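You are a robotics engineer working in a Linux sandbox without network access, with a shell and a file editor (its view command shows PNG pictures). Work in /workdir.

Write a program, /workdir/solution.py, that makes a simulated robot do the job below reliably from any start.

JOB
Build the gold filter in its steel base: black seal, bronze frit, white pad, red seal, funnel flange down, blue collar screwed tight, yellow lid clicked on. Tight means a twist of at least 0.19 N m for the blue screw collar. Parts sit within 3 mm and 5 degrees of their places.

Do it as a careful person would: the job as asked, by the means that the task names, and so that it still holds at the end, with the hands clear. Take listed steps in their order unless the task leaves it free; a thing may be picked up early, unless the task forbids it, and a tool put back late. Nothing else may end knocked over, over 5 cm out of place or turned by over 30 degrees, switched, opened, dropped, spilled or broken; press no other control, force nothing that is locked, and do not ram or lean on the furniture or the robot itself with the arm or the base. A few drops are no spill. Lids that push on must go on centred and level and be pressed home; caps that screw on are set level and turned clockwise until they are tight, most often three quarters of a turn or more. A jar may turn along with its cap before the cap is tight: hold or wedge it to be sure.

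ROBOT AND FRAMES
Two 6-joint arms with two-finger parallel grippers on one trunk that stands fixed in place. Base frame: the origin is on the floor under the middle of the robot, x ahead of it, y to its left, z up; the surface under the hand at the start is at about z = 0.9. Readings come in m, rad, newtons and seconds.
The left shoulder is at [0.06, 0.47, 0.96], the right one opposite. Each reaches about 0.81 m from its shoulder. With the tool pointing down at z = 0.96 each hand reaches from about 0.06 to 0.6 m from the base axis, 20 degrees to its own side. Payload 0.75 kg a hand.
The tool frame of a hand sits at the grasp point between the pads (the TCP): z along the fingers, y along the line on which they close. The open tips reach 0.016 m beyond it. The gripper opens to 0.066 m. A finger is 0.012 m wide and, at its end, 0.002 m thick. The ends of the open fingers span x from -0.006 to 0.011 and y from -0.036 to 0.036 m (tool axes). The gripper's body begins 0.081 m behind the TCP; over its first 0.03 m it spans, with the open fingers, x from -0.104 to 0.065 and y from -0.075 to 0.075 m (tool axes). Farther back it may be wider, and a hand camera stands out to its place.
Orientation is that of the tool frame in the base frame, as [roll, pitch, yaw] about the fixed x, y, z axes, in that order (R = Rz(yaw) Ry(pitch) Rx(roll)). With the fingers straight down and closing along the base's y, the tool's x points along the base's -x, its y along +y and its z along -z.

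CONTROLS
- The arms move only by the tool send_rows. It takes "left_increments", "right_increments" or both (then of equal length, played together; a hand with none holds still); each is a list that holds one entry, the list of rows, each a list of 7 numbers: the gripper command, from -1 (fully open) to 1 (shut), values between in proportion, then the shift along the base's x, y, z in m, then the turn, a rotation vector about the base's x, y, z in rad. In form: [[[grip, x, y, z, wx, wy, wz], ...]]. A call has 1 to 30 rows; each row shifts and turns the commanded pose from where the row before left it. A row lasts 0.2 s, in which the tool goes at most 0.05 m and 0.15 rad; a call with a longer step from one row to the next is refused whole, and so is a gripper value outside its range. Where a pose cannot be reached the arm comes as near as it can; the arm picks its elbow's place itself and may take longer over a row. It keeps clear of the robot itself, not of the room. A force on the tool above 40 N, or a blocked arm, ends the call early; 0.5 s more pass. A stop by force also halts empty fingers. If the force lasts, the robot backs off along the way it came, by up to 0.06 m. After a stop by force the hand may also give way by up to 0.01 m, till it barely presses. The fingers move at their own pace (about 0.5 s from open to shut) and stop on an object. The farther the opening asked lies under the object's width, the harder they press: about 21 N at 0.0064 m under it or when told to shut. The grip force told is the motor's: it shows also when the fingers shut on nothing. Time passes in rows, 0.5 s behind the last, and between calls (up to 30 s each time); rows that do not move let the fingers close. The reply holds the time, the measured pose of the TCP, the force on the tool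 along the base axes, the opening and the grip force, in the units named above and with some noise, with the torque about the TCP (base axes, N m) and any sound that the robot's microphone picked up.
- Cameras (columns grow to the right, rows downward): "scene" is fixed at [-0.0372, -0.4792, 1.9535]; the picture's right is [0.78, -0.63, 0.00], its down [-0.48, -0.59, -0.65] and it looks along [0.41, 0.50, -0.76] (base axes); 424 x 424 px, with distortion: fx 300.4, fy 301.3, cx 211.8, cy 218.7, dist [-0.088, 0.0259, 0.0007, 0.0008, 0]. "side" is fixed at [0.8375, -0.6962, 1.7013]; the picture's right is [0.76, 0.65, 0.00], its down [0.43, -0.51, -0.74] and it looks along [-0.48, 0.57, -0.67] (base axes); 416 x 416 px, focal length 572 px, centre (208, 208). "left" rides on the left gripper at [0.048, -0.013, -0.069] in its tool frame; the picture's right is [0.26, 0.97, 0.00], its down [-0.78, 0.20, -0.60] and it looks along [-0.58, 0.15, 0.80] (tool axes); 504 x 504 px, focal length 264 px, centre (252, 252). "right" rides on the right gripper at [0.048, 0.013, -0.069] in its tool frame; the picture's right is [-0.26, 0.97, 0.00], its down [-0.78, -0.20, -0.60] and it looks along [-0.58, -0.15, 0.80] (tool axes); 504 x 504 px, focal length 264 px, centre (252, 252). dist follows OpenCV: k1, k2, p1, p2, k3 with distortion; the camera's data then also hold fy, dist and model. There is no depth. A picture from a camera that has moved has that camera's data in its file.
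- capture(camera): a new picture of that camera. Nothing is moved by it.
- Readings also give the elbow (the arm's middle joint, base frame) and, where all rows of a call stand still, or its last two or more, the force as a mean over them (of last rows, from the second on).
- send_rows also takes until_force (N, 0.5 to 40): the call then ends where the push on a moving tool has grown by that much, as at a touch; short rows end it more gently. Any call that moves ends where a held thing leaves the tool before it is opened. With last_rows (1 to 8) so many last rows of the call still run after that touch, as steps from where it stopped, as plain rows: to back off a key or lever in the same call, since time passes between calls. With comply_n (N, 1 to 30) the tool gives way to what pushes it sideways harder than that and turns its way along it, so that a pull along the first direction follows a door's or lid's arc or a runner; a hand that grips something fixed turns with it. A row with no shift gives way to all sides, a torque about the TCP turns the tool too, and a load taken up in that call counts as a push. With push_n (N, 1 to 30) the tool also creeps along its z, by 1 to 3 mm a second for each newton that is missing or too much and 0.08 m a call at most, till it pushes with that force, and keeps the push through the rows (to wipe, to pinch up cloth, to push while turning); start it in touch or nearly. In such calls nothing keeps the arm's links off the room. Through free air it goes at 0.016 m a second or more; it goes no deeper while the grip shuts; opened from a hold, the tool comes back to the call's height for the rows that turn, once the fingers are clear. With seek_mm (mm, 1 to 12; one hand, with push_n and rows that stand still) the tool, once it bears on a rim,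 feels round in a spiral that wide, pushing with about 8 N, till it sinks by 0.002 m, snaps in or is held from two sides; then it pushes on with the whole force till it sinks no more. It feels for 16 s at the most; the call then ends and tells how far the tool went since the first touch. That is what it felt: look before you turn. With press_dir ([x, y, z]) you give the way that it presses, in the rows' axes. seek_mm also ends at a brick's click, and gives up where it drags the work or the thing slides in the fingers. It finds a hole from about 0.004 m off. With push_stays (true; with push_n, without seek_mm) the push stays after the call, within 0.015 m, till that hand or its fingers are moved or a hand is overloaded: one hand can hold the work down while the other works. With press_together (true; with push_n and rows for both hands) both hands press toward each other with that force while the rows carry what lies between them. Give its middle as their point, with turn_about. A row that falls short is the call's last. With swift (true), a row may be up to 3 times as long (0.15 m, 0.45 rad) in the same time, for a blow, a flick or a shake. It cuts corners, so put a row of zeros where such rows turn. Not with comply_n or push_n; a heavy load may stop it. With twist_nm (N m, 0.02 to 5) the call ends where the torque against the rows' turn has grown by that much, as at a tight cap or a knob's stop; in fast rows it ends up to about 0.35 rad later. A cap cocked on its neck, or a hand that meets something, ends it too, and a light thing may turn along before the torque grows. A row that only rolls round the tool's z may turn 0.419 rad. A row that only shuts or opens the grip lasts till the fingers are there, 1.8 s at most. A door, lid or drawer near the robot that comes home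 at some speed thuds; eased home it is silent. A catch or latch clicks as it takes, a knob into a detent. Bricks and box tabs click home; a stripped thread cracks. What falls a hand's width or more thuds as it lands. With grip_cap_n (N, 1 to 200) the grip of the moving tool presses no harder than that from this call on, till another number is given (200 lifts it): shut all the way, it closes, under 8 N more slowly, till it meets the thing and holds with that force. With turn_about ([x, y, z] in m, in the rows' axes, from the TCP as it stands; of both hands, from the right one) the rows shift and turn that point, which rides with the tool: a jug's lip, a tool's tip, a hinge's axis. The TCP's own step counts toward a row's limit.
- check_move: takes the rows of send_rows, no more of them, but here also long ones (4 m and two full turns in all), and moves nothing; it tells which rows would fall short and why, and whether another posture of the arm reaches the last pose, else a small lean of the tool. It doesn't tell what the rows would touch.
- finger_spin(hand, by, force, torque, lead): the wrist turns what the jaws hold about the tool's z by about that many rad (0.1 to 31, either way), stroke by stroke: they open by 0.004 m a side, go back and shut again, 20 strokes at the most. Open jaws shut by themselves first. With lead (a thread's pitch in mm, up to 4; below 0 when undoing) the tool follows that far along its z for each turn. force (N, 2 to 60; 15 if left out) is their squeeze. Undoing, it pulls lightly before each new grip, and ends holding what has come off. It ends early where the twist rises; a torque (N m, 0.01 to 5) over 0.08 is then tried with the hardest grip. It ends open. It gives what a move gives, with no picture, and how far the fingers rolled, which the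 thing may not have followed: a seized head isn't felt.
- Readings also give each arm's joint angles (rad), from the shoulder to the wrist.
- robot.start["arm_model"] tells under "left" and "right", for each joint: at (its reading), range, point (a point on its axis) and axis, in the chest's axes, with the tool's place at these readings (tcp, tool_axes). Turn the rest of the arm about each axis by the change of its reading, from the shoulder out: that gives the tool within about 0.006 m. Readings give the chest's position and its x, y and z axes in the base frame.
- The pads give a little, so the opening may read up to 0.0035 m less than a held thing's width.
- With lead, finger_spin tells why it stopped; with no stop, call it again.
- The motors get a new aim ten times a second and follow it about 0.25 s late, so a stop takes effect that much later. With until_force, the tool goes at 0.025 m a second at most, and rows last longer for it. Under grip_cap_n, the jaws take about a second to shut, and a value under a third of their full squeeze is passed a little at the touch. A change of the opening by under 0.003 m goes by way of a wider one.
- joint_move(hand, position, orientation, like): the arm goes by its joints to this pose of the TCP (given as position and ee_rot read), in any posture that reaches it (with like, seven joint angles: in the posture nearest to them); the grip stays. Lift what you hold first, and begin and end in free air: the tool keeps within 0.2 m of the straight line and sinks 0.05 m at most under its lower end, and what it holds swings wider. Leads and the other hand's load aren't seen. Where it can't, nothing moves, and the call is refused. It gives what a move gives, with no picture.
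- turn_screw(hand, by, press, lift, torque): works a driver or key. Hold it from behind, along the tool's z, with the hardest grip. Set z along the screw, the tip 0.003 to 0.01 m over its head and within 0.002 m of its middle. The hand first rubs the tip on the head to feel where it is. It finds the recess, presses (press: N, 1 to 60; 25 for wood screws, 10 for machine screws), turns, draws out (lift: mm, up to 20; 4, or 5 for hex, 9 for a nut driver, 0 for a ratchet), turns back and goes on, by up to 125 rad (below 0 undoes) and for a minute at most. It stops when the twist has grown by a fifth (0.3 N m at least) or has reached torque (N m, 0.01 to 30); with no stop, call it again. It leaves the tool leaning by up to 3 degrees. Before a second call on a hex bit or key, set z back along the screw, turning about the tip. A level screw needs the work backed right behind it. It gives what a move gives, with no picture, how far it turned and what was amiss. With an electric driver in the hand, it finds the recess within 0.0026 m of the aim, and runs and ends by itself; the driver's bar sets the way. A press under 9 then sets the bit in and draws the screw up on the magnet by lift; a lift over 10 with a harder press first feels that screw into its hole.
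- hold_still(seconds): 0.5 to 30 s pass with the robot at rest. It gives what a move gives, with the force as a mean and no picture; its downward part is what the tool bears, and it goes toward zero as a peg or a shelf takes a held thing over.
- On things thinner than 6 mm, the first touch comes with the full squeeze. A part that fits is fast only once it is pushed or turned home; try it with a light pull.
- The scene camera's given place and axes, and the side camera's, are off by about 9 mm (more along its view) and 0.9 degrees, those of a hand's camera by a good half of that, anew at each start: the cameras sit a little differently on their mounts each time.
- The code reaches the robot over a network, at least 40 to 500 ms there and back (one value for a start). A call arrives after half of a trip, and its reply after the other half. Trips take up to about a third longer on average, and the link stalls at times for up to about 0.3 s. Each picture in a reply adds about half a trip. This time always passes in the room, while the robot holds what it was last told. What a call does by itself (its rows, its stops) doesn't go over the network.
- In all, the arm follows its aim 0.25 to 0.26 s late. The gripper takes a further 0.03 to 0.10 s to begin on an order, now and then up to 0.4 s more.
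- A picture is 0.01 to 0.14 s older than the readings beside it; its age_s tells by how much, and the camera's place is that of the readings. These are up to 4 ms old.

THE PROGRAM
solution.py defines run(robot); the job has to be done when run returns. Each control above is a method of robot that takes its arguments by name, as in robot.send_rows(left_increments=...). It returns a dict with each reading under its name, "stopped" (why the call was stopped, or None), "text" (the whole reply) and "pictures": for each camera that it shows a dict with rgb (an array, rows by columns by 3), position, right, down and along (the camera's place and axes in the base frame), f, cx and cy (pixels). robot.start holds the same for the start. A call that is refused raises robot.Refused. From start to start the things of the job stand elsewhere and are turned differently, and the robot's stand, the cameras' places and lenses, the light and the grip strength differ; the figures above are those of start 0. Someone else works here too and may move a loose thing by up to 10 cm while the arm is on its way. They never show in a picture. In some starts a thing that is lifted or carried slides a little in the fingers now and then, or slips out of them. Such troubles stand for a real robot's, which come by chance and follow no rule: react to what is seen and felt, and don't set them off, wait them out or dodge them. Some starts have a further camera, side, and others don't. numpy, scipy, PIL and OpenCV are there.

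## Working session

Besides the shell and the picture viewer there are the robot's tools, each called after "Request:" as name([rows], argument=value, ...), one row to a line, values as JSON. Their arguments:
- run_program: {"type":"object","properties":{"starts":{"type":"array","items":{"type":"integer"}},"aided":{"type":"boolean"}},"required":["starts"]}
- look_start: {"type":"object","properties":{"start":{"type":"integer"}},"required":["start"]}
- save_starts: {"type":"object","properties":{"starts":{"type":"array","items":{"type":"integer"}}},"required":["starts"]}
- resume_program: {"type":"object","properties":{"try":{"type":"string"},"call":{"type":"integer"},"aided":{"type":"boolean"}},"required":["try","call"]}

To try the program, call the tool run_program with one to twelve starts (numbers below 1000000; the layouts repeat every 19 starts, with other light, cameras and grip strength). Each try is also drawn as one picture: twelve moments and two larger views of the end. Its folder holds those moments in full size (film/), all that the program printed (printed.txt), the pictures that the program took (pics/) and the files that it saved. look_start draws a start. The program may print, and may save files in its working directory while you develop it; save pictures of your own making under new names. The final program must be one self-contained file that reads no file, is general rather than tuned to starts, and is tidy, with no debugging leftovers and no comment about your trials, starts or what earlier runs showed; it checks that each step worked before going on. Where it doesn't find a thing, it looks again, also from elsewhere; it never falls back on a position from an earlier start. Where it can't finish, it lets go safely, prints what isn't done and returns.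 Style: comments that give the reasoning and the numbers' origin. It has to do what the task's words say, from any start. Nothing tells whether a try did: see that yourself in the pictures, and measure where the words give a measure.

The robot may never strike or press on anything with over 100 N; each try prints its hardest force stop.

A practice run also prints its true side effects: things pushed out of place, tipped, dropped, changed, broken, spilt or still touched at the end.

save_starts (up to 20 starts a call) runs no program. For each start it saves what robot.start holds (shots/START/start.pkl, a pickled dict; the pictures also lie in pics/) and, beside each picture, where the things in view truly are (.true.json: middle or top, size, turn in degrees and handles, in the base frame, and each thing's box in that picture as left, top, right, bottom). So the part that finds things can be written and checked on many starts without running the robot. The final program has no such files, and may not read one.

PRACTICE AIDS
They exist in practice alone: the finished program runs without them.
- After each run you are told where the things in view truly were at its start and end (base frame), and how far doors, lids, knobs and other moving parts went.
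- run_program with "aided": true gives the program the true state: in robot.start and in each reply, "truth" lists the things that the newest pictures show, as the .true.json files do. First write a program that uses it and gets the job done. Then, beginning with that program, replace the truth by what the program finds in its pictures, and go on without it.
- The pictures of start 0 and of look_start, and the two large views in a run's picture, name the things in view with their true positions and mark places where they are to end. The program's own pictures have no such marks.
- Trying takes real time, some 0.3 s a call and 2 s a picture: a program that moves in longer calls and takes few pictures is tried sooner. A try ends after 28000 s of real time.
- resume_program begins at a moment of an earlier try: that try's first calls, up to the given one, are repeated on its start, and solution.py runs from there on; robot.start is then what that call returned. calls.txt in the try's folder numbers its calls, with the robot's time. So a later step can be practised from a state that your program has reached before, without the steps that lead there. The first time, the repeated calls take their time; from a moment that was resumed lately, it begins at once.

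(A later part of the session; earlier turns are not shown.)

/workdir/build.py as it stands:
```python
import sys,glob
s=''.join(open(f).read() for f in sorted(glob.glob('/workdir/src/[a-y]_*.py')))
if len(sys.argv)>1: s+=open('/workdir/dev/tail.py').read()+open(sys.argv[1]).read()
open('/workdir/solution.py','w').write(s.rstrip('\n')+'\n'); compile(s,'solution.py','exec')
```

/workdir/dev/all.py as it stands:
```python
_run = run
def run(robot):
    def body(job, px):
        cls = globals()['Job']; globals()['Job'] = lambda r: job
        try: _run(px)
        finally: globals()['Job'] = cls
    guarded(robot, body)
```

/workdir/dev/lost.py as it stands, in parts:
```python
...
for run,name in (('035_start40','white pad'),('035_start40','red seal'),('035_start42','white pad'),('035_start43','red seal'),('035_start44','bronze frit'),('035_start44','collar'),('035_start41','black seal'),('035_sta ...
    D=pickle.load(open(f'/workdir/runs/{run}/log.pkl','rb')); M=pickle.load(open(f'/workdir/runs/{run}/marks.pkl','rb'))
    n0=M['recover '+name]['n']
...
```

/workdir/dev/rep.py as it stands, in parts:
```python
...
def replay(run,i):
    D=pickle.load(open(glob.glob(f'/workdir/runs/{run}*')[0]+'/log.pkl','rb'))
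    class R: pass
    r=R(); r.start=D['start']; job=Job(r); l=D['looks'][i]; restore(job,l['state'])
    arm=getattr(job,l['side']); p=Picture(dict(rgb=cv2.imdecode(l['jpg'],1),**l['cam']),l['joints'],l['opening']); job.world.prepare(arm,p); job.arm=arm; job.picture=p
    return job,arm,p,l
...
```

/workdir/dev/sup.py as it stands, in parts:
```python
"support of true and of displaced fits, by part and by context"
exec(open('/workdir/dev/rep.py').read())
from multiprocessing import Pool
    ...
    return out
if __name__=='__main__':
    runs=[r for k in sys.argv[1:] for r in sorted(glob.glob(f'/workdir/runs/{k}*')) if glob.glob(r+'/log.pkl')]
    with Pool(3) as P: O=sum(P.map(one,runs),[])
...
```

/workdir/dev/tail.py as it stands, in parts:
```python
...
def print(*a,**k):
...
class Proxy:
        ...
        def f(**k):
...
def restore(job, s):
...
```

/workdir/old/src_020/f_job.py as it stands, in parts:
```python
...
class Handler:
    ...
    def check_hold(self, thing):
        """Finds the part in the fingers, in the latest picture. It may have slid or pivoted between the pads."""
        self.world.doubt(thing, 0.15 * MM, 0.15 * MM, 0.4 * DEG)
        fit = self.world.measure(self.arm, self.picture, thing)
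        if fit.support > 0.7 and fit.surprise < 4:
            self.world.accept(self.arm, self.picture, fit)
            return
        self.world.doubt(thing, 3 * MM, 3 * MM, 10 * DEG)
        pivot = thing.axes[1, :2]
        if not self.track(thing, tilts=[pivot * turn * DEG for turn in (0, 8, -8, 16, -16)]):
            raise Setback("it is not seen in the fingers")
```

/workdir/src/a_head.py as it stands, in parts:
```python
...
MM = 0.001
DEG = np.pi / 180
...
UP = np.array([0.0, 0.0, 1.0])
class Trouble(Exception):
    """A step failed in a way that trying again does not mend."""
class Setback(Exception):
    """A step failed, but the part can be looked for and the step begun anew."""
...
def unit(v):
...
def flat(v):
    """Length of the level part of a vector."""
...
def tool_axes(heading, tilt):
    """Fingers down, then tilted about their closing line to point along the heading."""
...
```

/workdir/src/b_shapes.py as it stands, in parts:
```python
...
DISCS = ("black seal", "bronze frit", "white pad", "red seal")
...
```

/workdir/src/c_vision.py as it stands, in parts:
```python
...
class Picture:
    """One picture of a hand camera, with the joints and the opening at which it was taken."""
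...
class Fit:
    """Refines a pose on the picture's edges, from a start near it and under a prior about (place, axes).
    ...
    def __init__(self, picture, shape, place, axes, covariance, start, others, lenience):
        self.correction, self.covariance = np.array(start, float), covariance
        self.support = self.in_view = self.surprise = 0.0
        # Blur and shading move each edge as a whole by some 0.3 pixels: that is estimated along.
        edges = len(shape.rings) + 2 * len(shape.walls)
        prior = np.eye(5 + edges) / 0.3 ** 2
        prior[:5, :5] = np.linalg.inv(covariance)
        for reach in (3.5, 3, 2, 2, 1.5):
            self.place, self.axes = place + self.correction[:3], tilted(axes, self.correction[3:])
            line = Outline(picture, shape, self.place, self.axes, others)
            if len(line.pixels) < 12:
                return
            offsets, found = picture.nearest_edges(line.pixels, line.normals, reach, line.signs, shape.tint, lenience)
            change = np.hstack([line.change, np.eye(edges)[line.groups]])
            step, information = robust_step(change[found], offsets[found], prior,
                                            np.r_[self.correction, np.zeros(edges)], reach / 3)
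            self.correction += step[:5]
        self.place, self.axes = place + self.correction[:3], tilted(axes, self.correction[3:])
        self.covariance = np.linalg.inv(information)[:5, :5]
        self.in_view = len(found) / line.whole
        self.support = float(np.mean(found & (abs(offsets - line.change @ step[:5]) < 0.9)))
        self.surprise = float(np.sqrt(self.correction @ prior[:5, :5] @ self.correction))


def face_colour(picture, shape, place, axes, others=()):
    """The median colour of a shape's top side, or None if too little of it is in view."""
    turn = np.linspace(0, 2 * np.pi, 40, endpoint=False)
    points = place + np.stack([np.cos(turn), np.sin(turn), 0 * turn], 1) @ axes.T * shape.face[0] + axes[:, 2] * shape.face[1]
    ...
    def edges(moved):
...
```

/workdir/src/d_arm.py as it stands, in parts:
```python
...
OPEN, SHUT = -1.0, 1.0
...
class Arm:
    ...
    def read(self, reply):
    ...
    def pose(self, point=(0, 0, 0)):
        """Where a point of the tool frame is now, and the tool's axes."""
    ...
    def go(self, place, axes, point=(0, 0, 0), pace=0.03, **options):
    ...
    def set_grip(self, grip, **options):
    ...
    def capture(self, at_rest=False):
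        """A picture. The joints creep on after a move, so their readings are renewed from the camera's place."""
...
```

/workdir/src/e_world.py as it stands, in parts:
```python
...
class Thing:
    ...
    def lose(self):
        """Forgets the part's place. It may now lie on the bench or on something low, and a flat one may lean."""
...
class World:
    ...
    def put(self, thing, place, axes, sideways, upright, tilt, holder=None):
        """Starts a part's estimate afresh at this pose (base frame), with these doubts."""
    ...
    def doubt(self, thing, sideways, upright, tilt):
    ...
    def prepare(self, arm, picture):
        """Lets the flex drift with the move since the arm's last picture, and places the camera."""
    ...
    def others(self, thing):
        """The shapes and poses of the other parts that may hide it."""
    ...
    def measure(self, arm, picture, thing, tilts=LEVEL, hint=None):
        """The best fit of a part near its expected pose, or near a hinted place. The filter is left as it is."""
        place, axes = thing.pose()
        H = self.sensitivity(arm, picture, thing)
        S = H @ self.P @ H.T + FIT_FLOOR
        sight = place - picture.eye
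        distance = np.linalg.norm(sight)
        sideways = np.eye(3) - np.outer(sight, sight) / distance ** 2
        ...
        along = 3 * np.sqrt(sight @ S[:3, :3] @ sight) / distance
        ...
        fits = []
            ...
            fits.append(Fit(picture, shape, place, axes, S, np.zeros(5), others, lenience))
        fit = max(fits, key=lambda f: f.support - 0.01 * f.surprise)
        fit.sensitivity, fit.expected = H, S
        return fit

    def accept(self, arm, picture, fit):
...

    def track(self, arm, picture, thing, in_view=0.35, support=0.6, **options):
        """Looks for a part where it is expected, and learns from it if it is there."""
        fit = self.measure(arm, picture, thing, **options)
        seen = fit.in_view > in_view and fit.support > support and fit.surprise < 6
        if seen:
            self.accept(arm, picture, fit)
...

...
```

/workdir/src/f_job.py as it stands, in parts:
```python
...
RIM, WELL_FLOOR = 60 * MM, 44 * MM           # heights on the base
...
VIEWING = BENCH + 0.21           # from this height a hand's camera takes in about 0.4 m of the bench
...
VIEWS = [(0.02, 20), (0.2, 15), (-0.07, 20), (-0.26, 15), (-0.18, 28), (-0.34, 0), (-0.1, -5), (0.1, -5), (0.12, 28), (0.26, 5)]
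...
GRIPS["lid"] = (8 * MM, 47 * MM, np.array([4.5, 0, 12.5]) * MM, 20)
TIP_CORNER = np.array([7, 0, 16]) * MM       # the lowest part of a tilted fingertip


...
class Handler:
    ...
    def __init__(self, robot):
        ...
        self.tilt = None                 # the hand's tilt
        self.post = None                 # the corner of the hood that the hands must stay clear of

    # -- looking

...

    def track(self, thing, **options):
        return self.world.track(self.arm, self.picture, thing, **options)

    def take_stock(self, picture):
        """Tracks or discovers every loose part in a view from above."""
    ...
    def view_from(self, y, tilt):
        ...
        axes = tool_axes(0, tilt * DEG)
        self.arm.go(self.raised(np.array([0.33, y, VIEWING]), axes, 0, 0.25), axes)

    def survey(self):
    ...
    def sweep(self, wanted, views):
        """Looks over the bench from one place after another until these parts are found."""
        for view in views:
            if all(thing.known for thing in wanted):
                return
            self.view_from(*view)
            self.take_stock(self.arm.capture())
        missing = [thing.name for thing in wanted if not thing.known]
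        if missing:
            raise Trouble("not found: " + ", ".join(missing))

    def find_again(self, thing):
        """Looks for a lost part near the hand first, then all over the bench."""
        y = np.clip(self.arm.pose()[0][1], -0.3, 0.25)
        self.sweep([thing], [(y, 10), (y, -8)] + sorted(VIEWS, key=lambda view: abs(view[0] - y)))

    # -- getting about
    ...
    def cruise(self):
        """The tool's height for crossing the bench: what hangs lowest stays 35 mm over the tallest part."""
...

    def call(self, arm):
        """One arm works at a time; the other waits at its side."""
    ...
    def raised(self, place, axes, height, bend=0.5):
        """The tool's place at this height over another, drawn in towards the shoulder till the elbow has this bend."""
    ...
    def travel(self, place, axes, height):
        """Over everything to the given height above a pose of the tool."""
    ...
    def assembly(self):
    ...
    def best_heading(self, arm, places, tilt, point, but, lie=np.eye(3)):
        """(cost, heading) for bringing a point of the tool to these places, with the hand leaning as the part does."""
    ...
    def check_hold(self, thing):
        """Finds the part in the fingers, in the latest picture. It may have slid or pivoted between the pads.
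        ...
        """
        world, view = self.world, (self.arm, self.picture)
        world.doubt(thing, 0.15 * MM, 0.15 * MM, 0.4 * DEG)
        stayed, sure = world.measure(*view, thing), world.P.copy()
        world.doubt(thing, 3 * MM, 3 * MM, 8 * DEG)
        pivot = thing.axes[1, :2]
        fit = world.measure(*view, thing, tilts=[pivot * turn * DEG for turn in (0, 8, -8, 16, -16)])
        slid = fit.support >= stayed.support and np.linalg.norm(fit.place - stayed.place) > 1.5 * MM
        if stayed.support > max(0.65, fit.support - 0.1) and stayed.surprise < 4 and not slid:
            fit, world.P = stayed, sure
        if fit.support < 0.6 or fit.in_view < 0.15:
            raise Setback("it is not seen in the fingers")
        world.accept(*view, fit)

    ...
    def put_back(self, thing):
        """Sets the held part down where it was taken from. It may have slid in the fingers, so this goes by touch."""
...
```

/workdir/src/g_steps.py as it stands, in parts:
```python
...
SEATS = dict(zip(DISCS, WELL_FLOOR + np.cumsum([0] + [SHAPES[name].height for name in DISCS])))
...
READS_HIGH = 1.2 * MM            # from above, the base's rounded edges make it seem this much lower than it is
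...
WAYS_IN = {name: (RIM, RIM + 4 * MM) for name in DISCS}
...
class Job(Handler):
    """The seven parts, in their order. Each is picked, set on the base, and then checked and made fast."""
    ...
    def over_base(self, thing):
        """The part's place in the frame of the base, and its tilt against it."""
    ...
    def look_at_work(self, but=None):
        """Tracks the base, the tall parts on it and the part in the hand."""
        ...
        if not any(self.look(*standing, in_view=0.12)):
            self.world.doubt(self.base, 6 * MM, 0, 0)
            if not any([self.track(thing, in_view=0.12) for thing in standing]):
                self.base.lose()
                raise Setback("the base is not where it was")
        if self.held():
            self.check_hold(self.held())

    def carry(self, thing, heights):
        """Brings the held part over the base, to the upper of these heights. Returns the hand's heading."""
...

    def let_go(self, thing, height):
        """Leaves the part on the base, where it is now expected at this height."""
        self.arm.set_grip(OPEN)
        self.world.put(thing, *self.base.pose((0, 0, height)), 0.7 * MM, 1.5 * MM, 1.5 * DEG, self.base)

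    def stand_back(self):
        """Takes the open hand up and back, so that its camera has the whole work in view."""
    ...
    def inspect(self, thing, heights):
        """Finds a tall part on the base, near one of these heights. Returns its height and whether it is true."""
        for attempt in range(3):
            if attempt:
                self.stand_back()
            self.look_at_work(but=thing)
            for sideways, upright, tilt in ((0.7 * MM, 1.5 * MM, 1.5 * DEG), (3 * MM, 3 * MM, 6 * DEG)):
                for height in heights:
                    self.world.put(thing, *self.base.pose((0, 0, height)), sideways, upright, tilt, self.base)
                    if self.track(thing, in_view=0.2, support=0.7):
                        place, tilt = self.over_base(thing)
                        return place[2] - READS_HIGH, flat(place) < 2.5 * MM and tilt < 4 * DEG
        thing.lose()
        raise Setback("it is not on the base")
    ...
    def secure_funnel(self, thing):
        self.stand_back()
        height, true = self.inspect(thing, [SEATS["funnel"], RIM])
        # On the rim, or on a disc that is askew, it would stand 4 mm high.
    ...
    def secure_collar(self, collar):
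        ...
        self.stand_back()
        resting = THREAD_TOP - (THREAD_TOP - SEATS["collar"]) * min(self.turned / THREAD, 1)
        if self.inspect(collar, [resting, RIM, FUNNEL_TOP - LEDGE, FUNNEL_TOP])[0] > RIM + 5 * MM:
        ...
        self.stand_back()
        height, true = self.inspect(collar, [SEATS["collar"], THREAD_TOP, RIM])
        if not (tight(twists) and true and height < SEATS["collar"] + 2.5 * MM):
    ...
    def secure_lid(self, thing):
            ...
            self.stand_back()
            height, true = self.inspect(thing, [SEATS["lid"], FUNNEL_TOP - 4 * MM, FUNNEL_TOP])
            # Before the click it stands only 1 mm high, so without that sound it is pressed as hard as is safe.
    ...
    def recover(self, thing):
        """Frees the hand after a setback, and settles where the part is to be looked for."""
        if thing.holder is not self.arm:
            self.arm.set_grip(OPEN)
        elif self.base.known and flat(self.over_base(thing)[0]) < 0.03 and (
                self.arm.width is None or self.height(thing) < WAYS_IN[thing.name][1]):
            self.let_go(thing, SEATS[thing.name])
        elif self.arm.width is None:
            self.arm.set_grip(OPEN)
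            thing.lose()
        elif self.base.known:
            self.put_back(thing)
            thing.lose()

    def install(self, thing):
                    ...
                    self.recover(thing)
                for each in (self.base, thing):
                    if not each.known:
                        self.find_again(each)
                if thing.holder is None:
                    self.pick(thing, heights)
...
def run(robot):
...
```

```bash
cd /workdir && cat > dev/sup2.py <<'EOF'
"inspect(): support of a tall part that is there, and of one that is not"
exec(open('/workdir/dev/rep.py').read())
from multiprocessing import Pool
def one(run):
    D=pickle.load(open(run+'/log.pkl','rb')); M=pickle.load(open(run+'/marks.pkl','rb')); out=[]
    class R: pass
    r=R(); r.start=D['start']; job=Job(r)
    for mark,name,H,there in (('secure red seal','funnel',[56,60],0),('secure bronze frit','funnel',[56,60],0),('secure funnel','funnel',[56,60],1),('secure funnel','collar',[54,60,100,116],0),('secure collar','collar',[54,60,100,116],1),('secure funnel','lid',[108,112,116],0),('secure lid','lid',[108,112,116],1)):
        if mark not in M: continue
        l=[l for l in D['looks'] if l['n']>M[mark]['n']]
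        if not l: continue
        l=l[0]; restore(job,l['state'])
        arm=getattr(job,l['side']); p=Picture(dict(rgb=cv2.imdecode(l['jpg'],1),**l['cam']),l['joints'],l['opening']); job.world.prepare(arm,p); job.arm=arm; job.picture=p
        th=job.things[name]; job.track(job.base,in_view=0.12); S=[]
        for d in ((0.7*MM,1.5*MM,1.5*DEG),(3*MM,3*MM,6*DEG)):
            b=(0,0)
            for h in H:
                job.world.put(th,*job.base.pose((0,0,h*MM)),*d,job.base); f=job.world.measure(arm,p,th)
                if f.in_view>0.2 and f.surprise<6: b=max(b,(f.support,f.in_view))
            S.append(b[0])
        out.append((run[-12:],name,there,S))
    return out
if __name__=='__main__':
    runs=[r for k in sys.argv[1:] for r in sorted(glob.glob(f'/workdir/runs/{k}*')) if glob.glob(r+'/log.pkl')]
    with Pool(2) as P: O=sum(P.map(one,runs),[])
    for n in ('funnel','collar','lid'):
        for there in (1,0):
            S=np.array([o[3] for o in O if o[1]==n and o[2]==there]); print(n,there,len(S))
            for k in (0,1): print('    ',(np.sort(S[:,k])[:12] if there else np.sort(S[:,k])[-12:]).round(2))
EOF
time python dev/sup2.py 030 031 036
```

```text
funnel 1 19
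     [0.74 0.74 0.77 0.77 0.78 0.78 0.79 0.8  0.8  0.8  0.83 0.83]
     [0.74 0.76 0.76 0.77 0.78 0.78 0.78 0.79 0.79 0.8  0.83 0.83]
funnel 0 38
     [0.38 0.38 0.39 0.39 0.39 0.39 0.4  0.4  0.41 0.41 0.42 0.43]
     [0.38 0.38 0.39 0.39 0.39 0.4  0.4  0.41 0.41 0.42 0.42 0.42]
collar 1 19
     [0.95 0.95 0.96 0.97 0.97 0.98 0.98 0.99 0.99 0.99 0.99 0.99]
     [0.93 0.95 0.95 0.96 0.96 0.97 0.97 0.98 0.99 0.99 0.99 0.99]
collar 0 19
     [0.5  0.5  0.53 0.53 0.54 0.55 0.55 0.56 0.57 0.57 0.6  0.61]
     [0.51 0.52 0.52 0.53 0.53 0.53 0.55 0.55 0.55 0.56 0.57 0.62]
lid 1 19
     [0.87 0.92 0.92 0.92 0.93 0.95 0.95 0.95 0.95 0.95 0.96 0.96]
     [0.87 0.92 0.92 0.93 0.93 0.94 0.94 0.95 0.95 0.95 0.95 0.96]
lid 0 19
     [0.34 0.35 0.35 0.35 0.36 0.37 0.37 0.39 0.4  0.43 0.43 0.44]
     [0.39 0.4  0.4  0.43 0.44 0.45 0.45 0.48 0.48 0.49 0.51 0.54]
real	0m15.963s
user	0m28.920s
sys	0m0.958s
```

```bash
cd /workdir && grep -h -B7 "^SLID" runs/036_start47/detail.txt | cut -c1-200; echo ......; grep -H "^SLID" runs/03[016]*/detail.txt | cut -c6-
```

```text
  [23] L9 l black seal  view 0.87 sup 0.66 surp 0.8 [ 0.2 -0.2  0.7] [-1.1  0.1] over [-150.3  201.2   38.4] 0.5 TRUE [-147.  201.   39.] tilt 1
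  [23] L9 l black seal  view 0.89 sup 0.71 surp 0.9 [ 0.8 -1.7 -2. ] [2.6 1.8] over [-150.3  201.2   38.4] 0.5 TRUE [-147.  201.   39.] tilt 1
MARK 'carry black seal' call 23 t 39.7 {}
   [24] send_rows l 14  p [0.4891, 0.0054, 1.0041] F [-5.6, 6.4, -2.0] Mz 0.0 w 0.0355
  [25] L10 l base        view 0.87 sup 0.80 surp 0.9 [-1.3 -3.3  3.9] [-0.3 -0.5]  TRUE [0.477, 0.005, 0.93] yaw 67.0 tilt 0
  [25] L10 l black seal  view 0.89 sup 0.69 surp 0.8 [ 0.1 -0.1 -0.2] [0.3 0.1] over [ 1.9 -1.3 90.8] 1.3 TRUE [-0.  0. 93.] tilt 4
  [25] L10 l black seal  view 0.87 sup 0.82 surp 1.2 [-1.6  1.3  2.7] [-3.5 -1.6] over [ 1.9 -1.3 90.8] 1.3 TRUE [-0.  0. 93.] tilt 4
SLID black seal call 25 [ 0.4 -0.2 -3.4] 4
--
  [122] L44 l white pad   view 0.65 sup 0.91 surp 0.9 [-0.3  0.3  0.3] [0.1 0.1] over [ 1.  -4.6 94.4] 0.1 TRUE [ 1. -5. 94.] tilt 1
  [122] L44 l white pad   view 0.65 sup 0.91 surp 0.5 [-0.9  0.9  0.8] [0.3 0.4] over [ 1.  -4.6 94.4] 0.1 TRUE [ 1. -5. 94.] tilt 1
   [123] send_rows l 3  p [0.4886, 0.0054, 0.9753] F [5.0, -6.0, 0.5] Mz 0.0 w 0.036
   [124] send_rows l 6  p [0.4906, 0.0043, 0.9844] F [6.1, -7.1, 1.2] Mz 0.0 w 0.036
  [125] L45 l base        view 0.75 sup 0.82 surp 1.4 [-0.4  0.4  0.2] [0.2 0.2]  TRUE [0.477, 0.005, 0.93] yaw 67.0 tilt 0
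  [125] L45 l white pad   view 0.65 sup 0.71 surp 0.6 [-0.1  0.   0. ] [-0.2 -0.2] over [ 1.1 -0.7 77.4] 0.2 TRUE [ 2. -1. 77.] tilt 1
  [125] L45 l white pad   view 0.65 sup 0.76 surp 1.0 [ 2.1 -1.7 -0.4] [1.1 2.2] over [ 1.1 -0.7 77.4] 0.2 TRUE [ 2. -1. 77.] tilt 1
SLID white pad call 125 [-2.1  0.4  1.7] 2
--
  [148] L53 l red seal    view 0.87 sup 0.62 surp 0.5 [0.3 0.  0.4] [-0.4  0.3] over [-52.4 233.7  37.8] 0.2 TRUE [-52. 231.  40.] tilt 1
  [148] L53 l red seal    view 0.88 sup 0.70 surp 1.1 [ 2.2 -0.8 -2.2] [1.2 3.9] over [-52.4 233.7  37.8] 0.2 TRUE [-52. 231.  40.] tilt 1
MARK 'carry red seal' call 148 t 221.4 {}
   [149] send_rows l 13  p [0.4888, 0.0045, 1.0088] F [-4.9, 5.3, -2.1] Mz 0.0 w 0.0364
  [150] L54 l base        view 0.81 sup 0.84 surp 0.6 [-0.9  0.7  0.7] [0.1 0.1]  TRUE [0.477, 0.005, 0.93] yaw 67.0 tilt 0
  [150] L54 l red seal    view 0.87 sup 0.82 surp 8.6 [-1.   0.8  1.8] [-1.3 -3.2] over [ 1.8 -2.2 98.4] 0.2 TRUE [ -0.  -1. 100.] tilt 4
  [150] L54 l red seal    view 0.86 sup 0.94 surp 1.2 [-1.8  1.4  2.5] [-1.6 -3.7] over [ 1.8 -2.2 98.4] 0.2 TRUE [ -0.  -1. 100.] tilt 4
SLID red seal call 150 [ 0.4 -0.3 -3.3] 4
......
031_start12/detail.txt:SLID black seal call 27 [0.2 0.2 2.7] 5
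031_start12/detail.txt:SLID collar call 229 [-2.  -0.1 -1.6] 11
031_start12/detail.txt:SLID collar call 231 [ 0.9  0.1 -4.3] 7
031_start30/detail.txt:SLID bronze frit call 60 [ 1.1 -0.   2.4] 0
031_start31/detail.txt:SLID bronze frit call 63 [1.  0.  2.3] 0
031_start31/detail.txt:SLID collar call 222 [ 0.8  0.4 -2.5] 4
031_start31/detail.txt:SLID collar call 224 [ 1.6 -0.1 -3.3] 7
031_start33/detail.txt:SLID funnel call 158 [ 0.4 -0.1  2.9] 1
031_start33/detail.txt:SLID collar call 224 [ 0.8  0.4 -2.4] 4
036_start47/detail.txt:SLID black seal call 25 [ 0.4 -0.2 -3.4] 4
036_start47/detail.txt:SLID white pad call 125 [-2.1  0.4  1.7] 2
036_start47/detail.txt:SLID red seal call 150 [ 0.4 -0.3 -3.3] 4
036_start51/detail.txt:SLID white pad call 106 [ 2.   0.4 -1.8] 2
036_start51/detail.txt:SLID white pad call 111 [ 2.   0.4 -1.6] 3
```

```bash
cd /workdir && cat > dev/held.py <<'EOF'
"held discs: present check_hold against a dense multi-start"
exec(open('/workdir/dev/rep.py').read())
from multiprocessing import Pool
def one(run):
    D=pickle.load(open(run+'/log.pkl','rb')); out=[]
    class R: pass
    r=R(); r.start=D['start']; job=Job(r)
    for i,l in enumerate(D['looks']):
        H=[n for n,t in l['state']['things'].items() if t['holder']==l['side'] and n in DISCS]
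        if not H or len({f['name'] for f in l['fits']})>3: continue
        restore(job,l['state'])
        arm=getattr(job,l['side']); p=Picture(dict(rgb=cv2.imdecode(l['jpg'],1),**l['cam']),l['joints'],l['opening']); job.world.prepare(arm,p); job.arm=arm; job.picture=p
        th=job.things[H[0]]; W=job.world; P=W.P.copy(); pl,ax=th.place.copy(),th.axes.copy()
        W.doubt(th,3*MM,3*MM,8*DEG); place,axes=th.pose(); S=W.measure(arm,p,th).expected; sight=unit(place-p.eye); F=[]
        for d in (-4,-2,0,2,4):
            for t in (0,-5,5):
                f=Fit(p,th.shape.held,place,axes,S,np.r_[sight*d*MM,th.axes[1,:2]*t*DEG],W.others(th),0.5); F.append(f)
        b=max(F,key=lambda f:f.support-0.01*f.surprise); W.P=P
        acc=[]; A=W.accept; W.accept=lambda a,pp,f:acc.append(f)
        try: job.check_hold(th)
        except Setback: pass
        W.accept=A
        if acc: out.append((run[-11:],i,H[0],acc[0].support,b.support,np.linalg.norm(acc[0].place-b.place)*1000))
    return out
if __name__=='__main__':
    runs=[r for k in sys.argv[1:] for r in sorted(glob.glob(f'/workdir/runs/{k}*')) if glob.glob(r+'/log.pkl')]
    with Pool(2) as P: O=sum(P.map(one,runs),[])
    print(len(O),np.percentile([o[5] for o in O],[50,80,90,95,99]).round(2))
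    for o in O:
        if o[5]>1.5: print(o[0],o[1],o[2],'%.2f %.2f %.1f'%o[3:])
EOF
time python dev/held.py 030 031 036
```

```text
349 [0.08 0.21 0.32 0.46 4.05]
030_start14 18 bronze frit 0.95 0.74 4.3
030_start35 28 white pad 0.74 0.75 3.8
031_start12 9 black seal 0.65 0.67 2.8
031_start12 10 black seal 0.68 0.63 2.7
031_start12 11 black seal 0.65 0.64 2.9
031_start30 20 bronze frit 0.98 0.80 4.4
031_start31 19 bronze frit 0.94 0.73 3.6
031_start33 39 red seal 0.97 0.72 4.8
036_start47 10 black seal 0.82 0.70 3.7
036_start50 8 black seal 0.99 0.73 3.1
036_start51 32 white pad 0.84 0.88 6.4
036_start51 33 white pad 0.78 0.78 2.5
real	0m55.879s
user	1m41.962s
sys	0m1.599s
```

```bash
cd /workdir && cat > tools/ed.py <<'EOF'
def sub(f,a,b,n=1):
    s=open(f).read(); assert s.count(a)>=1,(f,a); assert n==0 or s.count(a)==n,(f,a,s.count(a)); open(f,'w').write(s.replace(a,b))
H='/workdir/src/a_head.py'; B='/workdir/src/b_shapes.py'; V='/workdir/src/c_vision.py'; W='/workdir/src/e_world.py'; J='/workdir/src/f_job.py'; G='/workdir/src/g_steps.py'; A='/workdir/src/d_arm.py'
EOF
python - <<'EOF'
exec(open('/workdir/tools/ed.py').read())
sub(J,'''        if stayed.support > max(0.65, fit.support - 0.1) and stayed.surprise < 4 and not slid:
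            fit, world.P = stayed, sure
        if fit.support < 0.6 or fit.in_view < 0.15:''','''        if stayed.support > fit.support - 0.1 and stayed.surprise < 4 and not slid:
            fit, world.P = stayed, sure
        # A third of a seal's edges lie black on black and may not show at all.
        if fit.support < 0.42 or fit.in_view < 0.15:''')
sub(G,'''            self.world.doubt(self.base, 6 * MM, 0, 0)
            if not any([self.track(thing, in_view=0.12) for thing in standing]):
                self.base.lose()
                raise Setback("the base is not where it was")
''','''            self.world.doubt(self.base, 6 * MM, 0, 0)
            fit = max((self.measure(thing) for thing in standing), key=lambda fit: fit.merit(in_view=0.12))
            # From some sides steel shows faint edges: a poor fit counts if this wider search leads to the same place.
            if fit.merit(in_view=0.12) < (0.43 if flat(fit.correction) < 2 * MM else 0.6):
                self.base.lose()
                raise Setback("the base is not where it was")
            self.world.accept(self.arm, self.picture, fit)
''')
sub(V,'''        self.surprise = float(np.sqrt(self.correction @ prior[:5, :5] @ self.correction))
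''','''        self.surprise = float(np.sqrt(self.correction @ prior[:5, :5] @ self.correction))

    def merit(self, in_view=0.0):
        """The support, less a little for straying from the expected pose; 0 if it strays far or shows too little."""
        return self.support - 0.01 * self.surprise if self.in_view > in_view and self.surprise < 6 else 0.0
''')
sub(W,"fit = max(fits, key=lambda f: f.support - 0.01 * f.surprise)","fit = max(fits, key=Fit.merit)")
sub(W,'''        seen = fit.in_view > in_view and fit.support > support and fit.surprise < 6
''','''        seen = fit.merit(in_view) > support
''')
sub(W,"in_view=0.35, support=0.6, **options","in_view=0.35, support=0.58, **options")
sub(J,'''    def track(self, thing, **options):''','''    def measure(self, thing, **options):
        return self.world.measure(self.arm, self.picture, thing, **options)

    def track(self, thing, **options):''')
sub(J,'''        world, view = self.world, (self.arm, self.picture)
''','''        world = self.world
''')
sub(J,"world.measure(*view, thing), world.P.copy()","self.measure(thing), world.P.copy()")
sub(J,"world.measure(*view, thing, tilts=","self.measure(thing, tilts=")
sub(J,"world.accept(*view, fit)","world.accept(self.arm, self.picture, fit)")
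sub(G,'''        for attempt in range(3):
            if attempt:
                self.stand_back()
            self.look_at_work(but=thing)
            for sideways, upright, tilt in ((0.7 * MM, 1.5 * MM, 1.5 * DEG), (3 * MM, 3 * MM, 6 * DEG)):
                for height in heights:
                    self.world.put(thing, *self.base.pose((0, 0, height)), sideways, upright, tilt, self.base)
                    if self.track(thing, in_view=0.2, support=0.7):
                        place, tilt = self.over_base(thing)
                        return place[2] - READS_HIGH, flat(place) < 2.5 * MM and tilt < 4 * DEG
''','''        def merit(guess):
            height, looseness = guess
            self.world.put(thing, *self.base.pose((0, 0, height)), looseness * 0.7 * MM, looseness * 1.5 * MM,
                           looseness * 1.5 * DEG, self.base)
            return self.measure(thing).merit(in_view=0.2) - 0.015 * looseness

        for _ in range(3):
            self.stand_back()
            self.look_at_work(but=thing)
            merit(max([(height, looseness) for height in heights for looseness in (1, 4)], key=merit))
            # Halfway between the support of a part that is there and of the base's own edges.
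            if self.track(thing, in_view=0.2, support=0.58 if thing.shape.clear else 0.72):
                place, tilt = self.over_base(thing)
                return place[2] - READS_HIGH, flat(place) < 2.5 * MM and tilt < 4 * DEG
''')
sub(G,'''        self.stand_back()
        height, true = self.inspect(thing, [SEATS["funnel"], RIM])''','''        height, true = self.inspect(thing, [SEATS["funnel"], RIM])''')
sub(G,'''        self.stand_back()
        resting =''','''        resting =''')
sub(G,'''        self.stand_back()
        height, true = self.inspect(collar,''','''        height, true = self.inspect(collar,''')
sub(G,'''            self.stand_back()
            height, true = self.inspect(thing, [SEATS["lid"]''','''            height, true = self.inspect(thing, [SEATS["lid"]''')
EOF
grep -n "def poke" -A22 src/g_steps.py
```

```text
130:    def poke(self, point, force, drag=None):
131-        """Presses the shut fingertips down at a point of the base's frame, and may drag them on from there."""
132-        arm, tips = self.arm, np.array([3.5, 0, 16]) * MM
133-        places = [self.base.pose(point + UP * over)[0] for over in (0, 0.03)]
134-        for tilt in np.arange(0, 53, 4) * DEG:
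135-            heading = self.best_heading(arm, places, tilt, tips, self.assembly())[1]
136-            if heading is not None:
137-                break
138-        else:
139-            raise Setback("the base is out of reach")
140-        axes = tool_axes(heading, tilt)
141-        tips[0] += min(tilt / (10 * DEG), 1) * 4.5 * MM          # tilted, the tips touch with their near corner
142-        self.travel(places[1] - axes @ tips, axes, 0)
143-        self.look_at_work()
144-        arm.set_grip(SHUT, grip_cap_n=200)
145-        arm.settle(self.base.pose(point + UP * 0.012)[0], axes, tips, 1 * MM, 3 * MM)
146-        arm.go(self.base.pose(point + UP * 0.002)[0], axes, tips, pace=0.003)
147-        arm.press(force, 10)
148-        place = arm.pose(tips)[0]
149-        if drag is not None and place[2] > self.base.pose((0, 0, RIM - 3 * MM))[0][2]:
150-            arm.go(place + drag, axes, tips, pace=0.002, **pushing(4))
151-        arm.shift(UP * 0.03, pace=0.01)
152-        arm.set_grip(OPEN)
```

```bash
cd /workdir && python - <<'EOF'
exec(open('/workdir/tools/ed.py').read())
sub(G,'''    def let_go(self, thing, height):
        """Leaves the part on the base, where it is now expected at this height."""
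        self.arm.set_grip(OPEN)
        self.world.put(thing, *self.base.pose((0, 0, height)), 0.7 * MM, 1.5 * MM, 1.5 * DEG, self.base)
''','''    def expect(self, thing, height, looseness=1):
        """Takes a part to be on the base at this height. The doubts are those of its play there, times the looseness."""
        doubts = looseness * np.array([0.7 * MM, 1.5 * MM, 1.5 * DEG])
        self.world.put(thing, *self.base.pose((0, 0, height)), *doubts, self.base)

    def let_go(self, thing, height):
        self.arm.set_grip(OPEN)
        self.expect(thing, height)
''')
sub(G,'''            height, looseness = guess
            self.world.put(thing, *self.base.pose((0, 0, height)), looseness * 0.7 * MM, looseness * 1.5 * MM,
                           looseness * 1.5 * DEG, self.base)
            return self.measure(thing).merit(in_view=0.2) - 0.015 * looseness
''','''            self.expect(thing, *guess)
            return self.measure(thing).merit(in_view=0.2) - 0.015 * guess[1]
''')
sub(G,'''            merit(max([(height, looseness) for height in heights for looseness in (1, 4)], key=merit))
''','''            self.expect(thing, *max([(height, looseness) for height in heights for looseness in (1, 4)], key=merit))
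''')
sub(G,'''    def poke(self, point, force, drag=None):
        """Presses the shut fingertips down at a point of the base's frame, and may drag them on from there."""
        arm, tips = self.arm, np.array([3.5, 0, 16]) * MM
        places = [self.base.pose(point + UP * over)[0] for over in (0, 0.03)]
        for tilt in np.arange(0, 53, 4) * DEG:
            heading = self.best_heading(arm, places, tilt, tips, self.assembly())[1]
            if heading is not None:
                break
        else:
            raise Setback("the base is out of reach")
        axes = tool_axes(heading, tilt)
        tips[0] += min(tilt / (10 * DEG), 1) * 4.5 * MM          # tilted, the tips touch with their near corner
        self.travel(places[1] - axes @ tips, axes, 0)
        self.look_at_work()
''','''    def reach_over(self, point):
        """Brings the fingertips 30 mm over a point of the base's frame. Returns their lowest point and the hand's axes."""
        places = [self.base.pose(point + UP * over)[0] for over in (0, 0.03)]
        for arm in self.arms_by_readiness():
            for tilt in TILTS:
                tips = TIP_CORNER if tilt > 5 * DEG else TIP_MIDDLE
                heading = self.best_heading(arm, places, tilt, tips, self.assembly())[1]
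                if heading is not None:
                    axes = tool_axes(heading, tilt)
                    self.call(arm)
                    self.travel(places[1] - axes @ tips, axes, 0)
                    return tips, axes
        raise Setback("the base is out of reach")

    def poke(self, point, force, drag=None):
        """Presses the shut fingertips down at a point of the base's frame, and may drag them on from there."""
        tips, axes = self.reach_over(point)
        arm = self.arm
        self.look_at_work()
''')
sub(G,'''        for tilt in np.arange(0, 53, 4) * DEG:
            for arm in sorted(self.arms, key=lambda each: each is not self.arm):''','''        for tilt in TILTS:
            for arm in self.arms_by_readiness():''')
sub(J,"for tilt in np.arange(0, 53, 4) * DEG:","for tilt in TILTS:")
sub(J,'''TIP_CORNER = np.array([7, 0, 16]) * MM       # the lowest part of a tilted fingertip
''','''TIP_MIDDLE, TIP_CORNER = np.array([(3.5, 0, 16), (7.5, 0, 16)]) * MM      # a tilted fingertip is lowest at its corner
TILTS = np.arange(0, 53, 4) * DEG            # of the hand; beyond these, its camera would come down on the bench
''')
sub(J,'''    def call(self, arm):''','''    def arms_by_readiness(self):
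        return sorted(self.arms, key=lambda arm: arm is not self.arm)

    def call(self, arm):''')
sub(J,'''        self.arm.go(self.raised(np.array([0.33, y, VIEWING]), axes, 0, 0.25), axes)
''','''        # Each search looks from another height than the one before, so that glare and clutter fall elsewhere.
        height = VIEWING - 0.025 * (self.searches % 3)
        self.arm.go(self.raised(np.array([0.33, y, height]), axes, self.cruise(), 0.25), axes)
''')
sub(J,'''        self.post = None                 # the corner of the hood that the hands must stay clear of
''','''        self.post = None                 # the corner of the hood that the hands must stay clear of
        self.searches = 0
''')
sub(J,'''        """Looks over the bench from one place after another until these parts are found."""
        for view in views:
            if all(thing.known for thing in wanted):
                return
            self.view_from(*view)
            self.take_stock(self.arm.capture())
        missing = [thing.name for thing in wanted if not thing.known]
        if missing:
            raise Trouble("not found: " + ", ".join(missing))

    def find_again(self, thing):
        """Looks for a lost part near the hand first, then all over the bench."""
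        y = np.clip(self.arm.pose()[0][1], -0.3, 0.25)
        self.sweep([thing], [(y, 10), (y, -8)] + sorted(VIEWS, key=lambda view: abs(view[0] - y)))
''','''        """Looks over the bench from one place after another until these parts are found."""
        for view in views:
            if all(thing.known for thing in wanted):
                return
            self.view_from(*view)
            self.take_stock(self.arm.capture())
        self.searches += 1

    def find_again(self, thing):
        """Looks for a lost part near the hand first, then all over the bench. Returns whether it was found."""
        y = np.clip(self.arm.pose()[0][1], -0.3, 0.25)
        self.sweep([thing], [(y, 10), (y, -8)] + sorted(VIEWS, key=lambda view: abs(view[0] - y)))
        return thing.known
''')
sub(G,'''        """Frees the hand after a setback, and settles where the part is to be looked for."""
        if thing.holder is not self.arm:
            self.arm.set_grip(OPEN)
        elif self.base.known and flat(self.over_base(thing)[0]) < 0.03 and (
                self.arm.width is None or self.height(thing) < WAYS_IN[thing.name][1]):
            self.let_go(thing, SEATS[thing.name])
        elif self.arm.width is None:
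            self.arm.set_grip(OPEN)
            thing.lose()
        elif self.base.known:
            self.put_back(thing)
            thing.lose()
''','''        """Frees the hand after a setback, unless it is only the base that has to be looked for."""
        if thing.holder is not self.arm:
            self.arm.set_grip(OPEN)
        elif self.arm.width is None:
            self.arm.set_grip(OPEN)
            thing.lose()
        elif flat(self.over_base(thing)[0]) < 0.01 and self.height(thing) < WAYS_IN[thing.name][1] - 4 * MM:
            self.let_go(thing, SEATS[thing.name])
        elif self.base.known:
            self.put_back(thing)
            thing.lose()

    def locate(self, thing):
        """Looks for the base and for a part, if they are lost. A part that is not on the bench may be on the base."""
        if not self.base.known and not self.find_again(self.base):
            raise Setback("the base is not to be seen")
        if not thing.known and not (self.find_again(thing) and flat(self.over_base(thing)[0]) > 0.015):
            self.expect(thing, SEATS[thing.name])
            self.reach_over(UP * (WAYS_IN[thing.name][1] - 0.01))
''')
sub(G,'''                for each in (self.base, thing):
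                    if not each.known:
                        self.find_again(each)
''','''                self.locate(thing)
''')
EOF
python build.py dev/all.py
```

```text
(no output)
```

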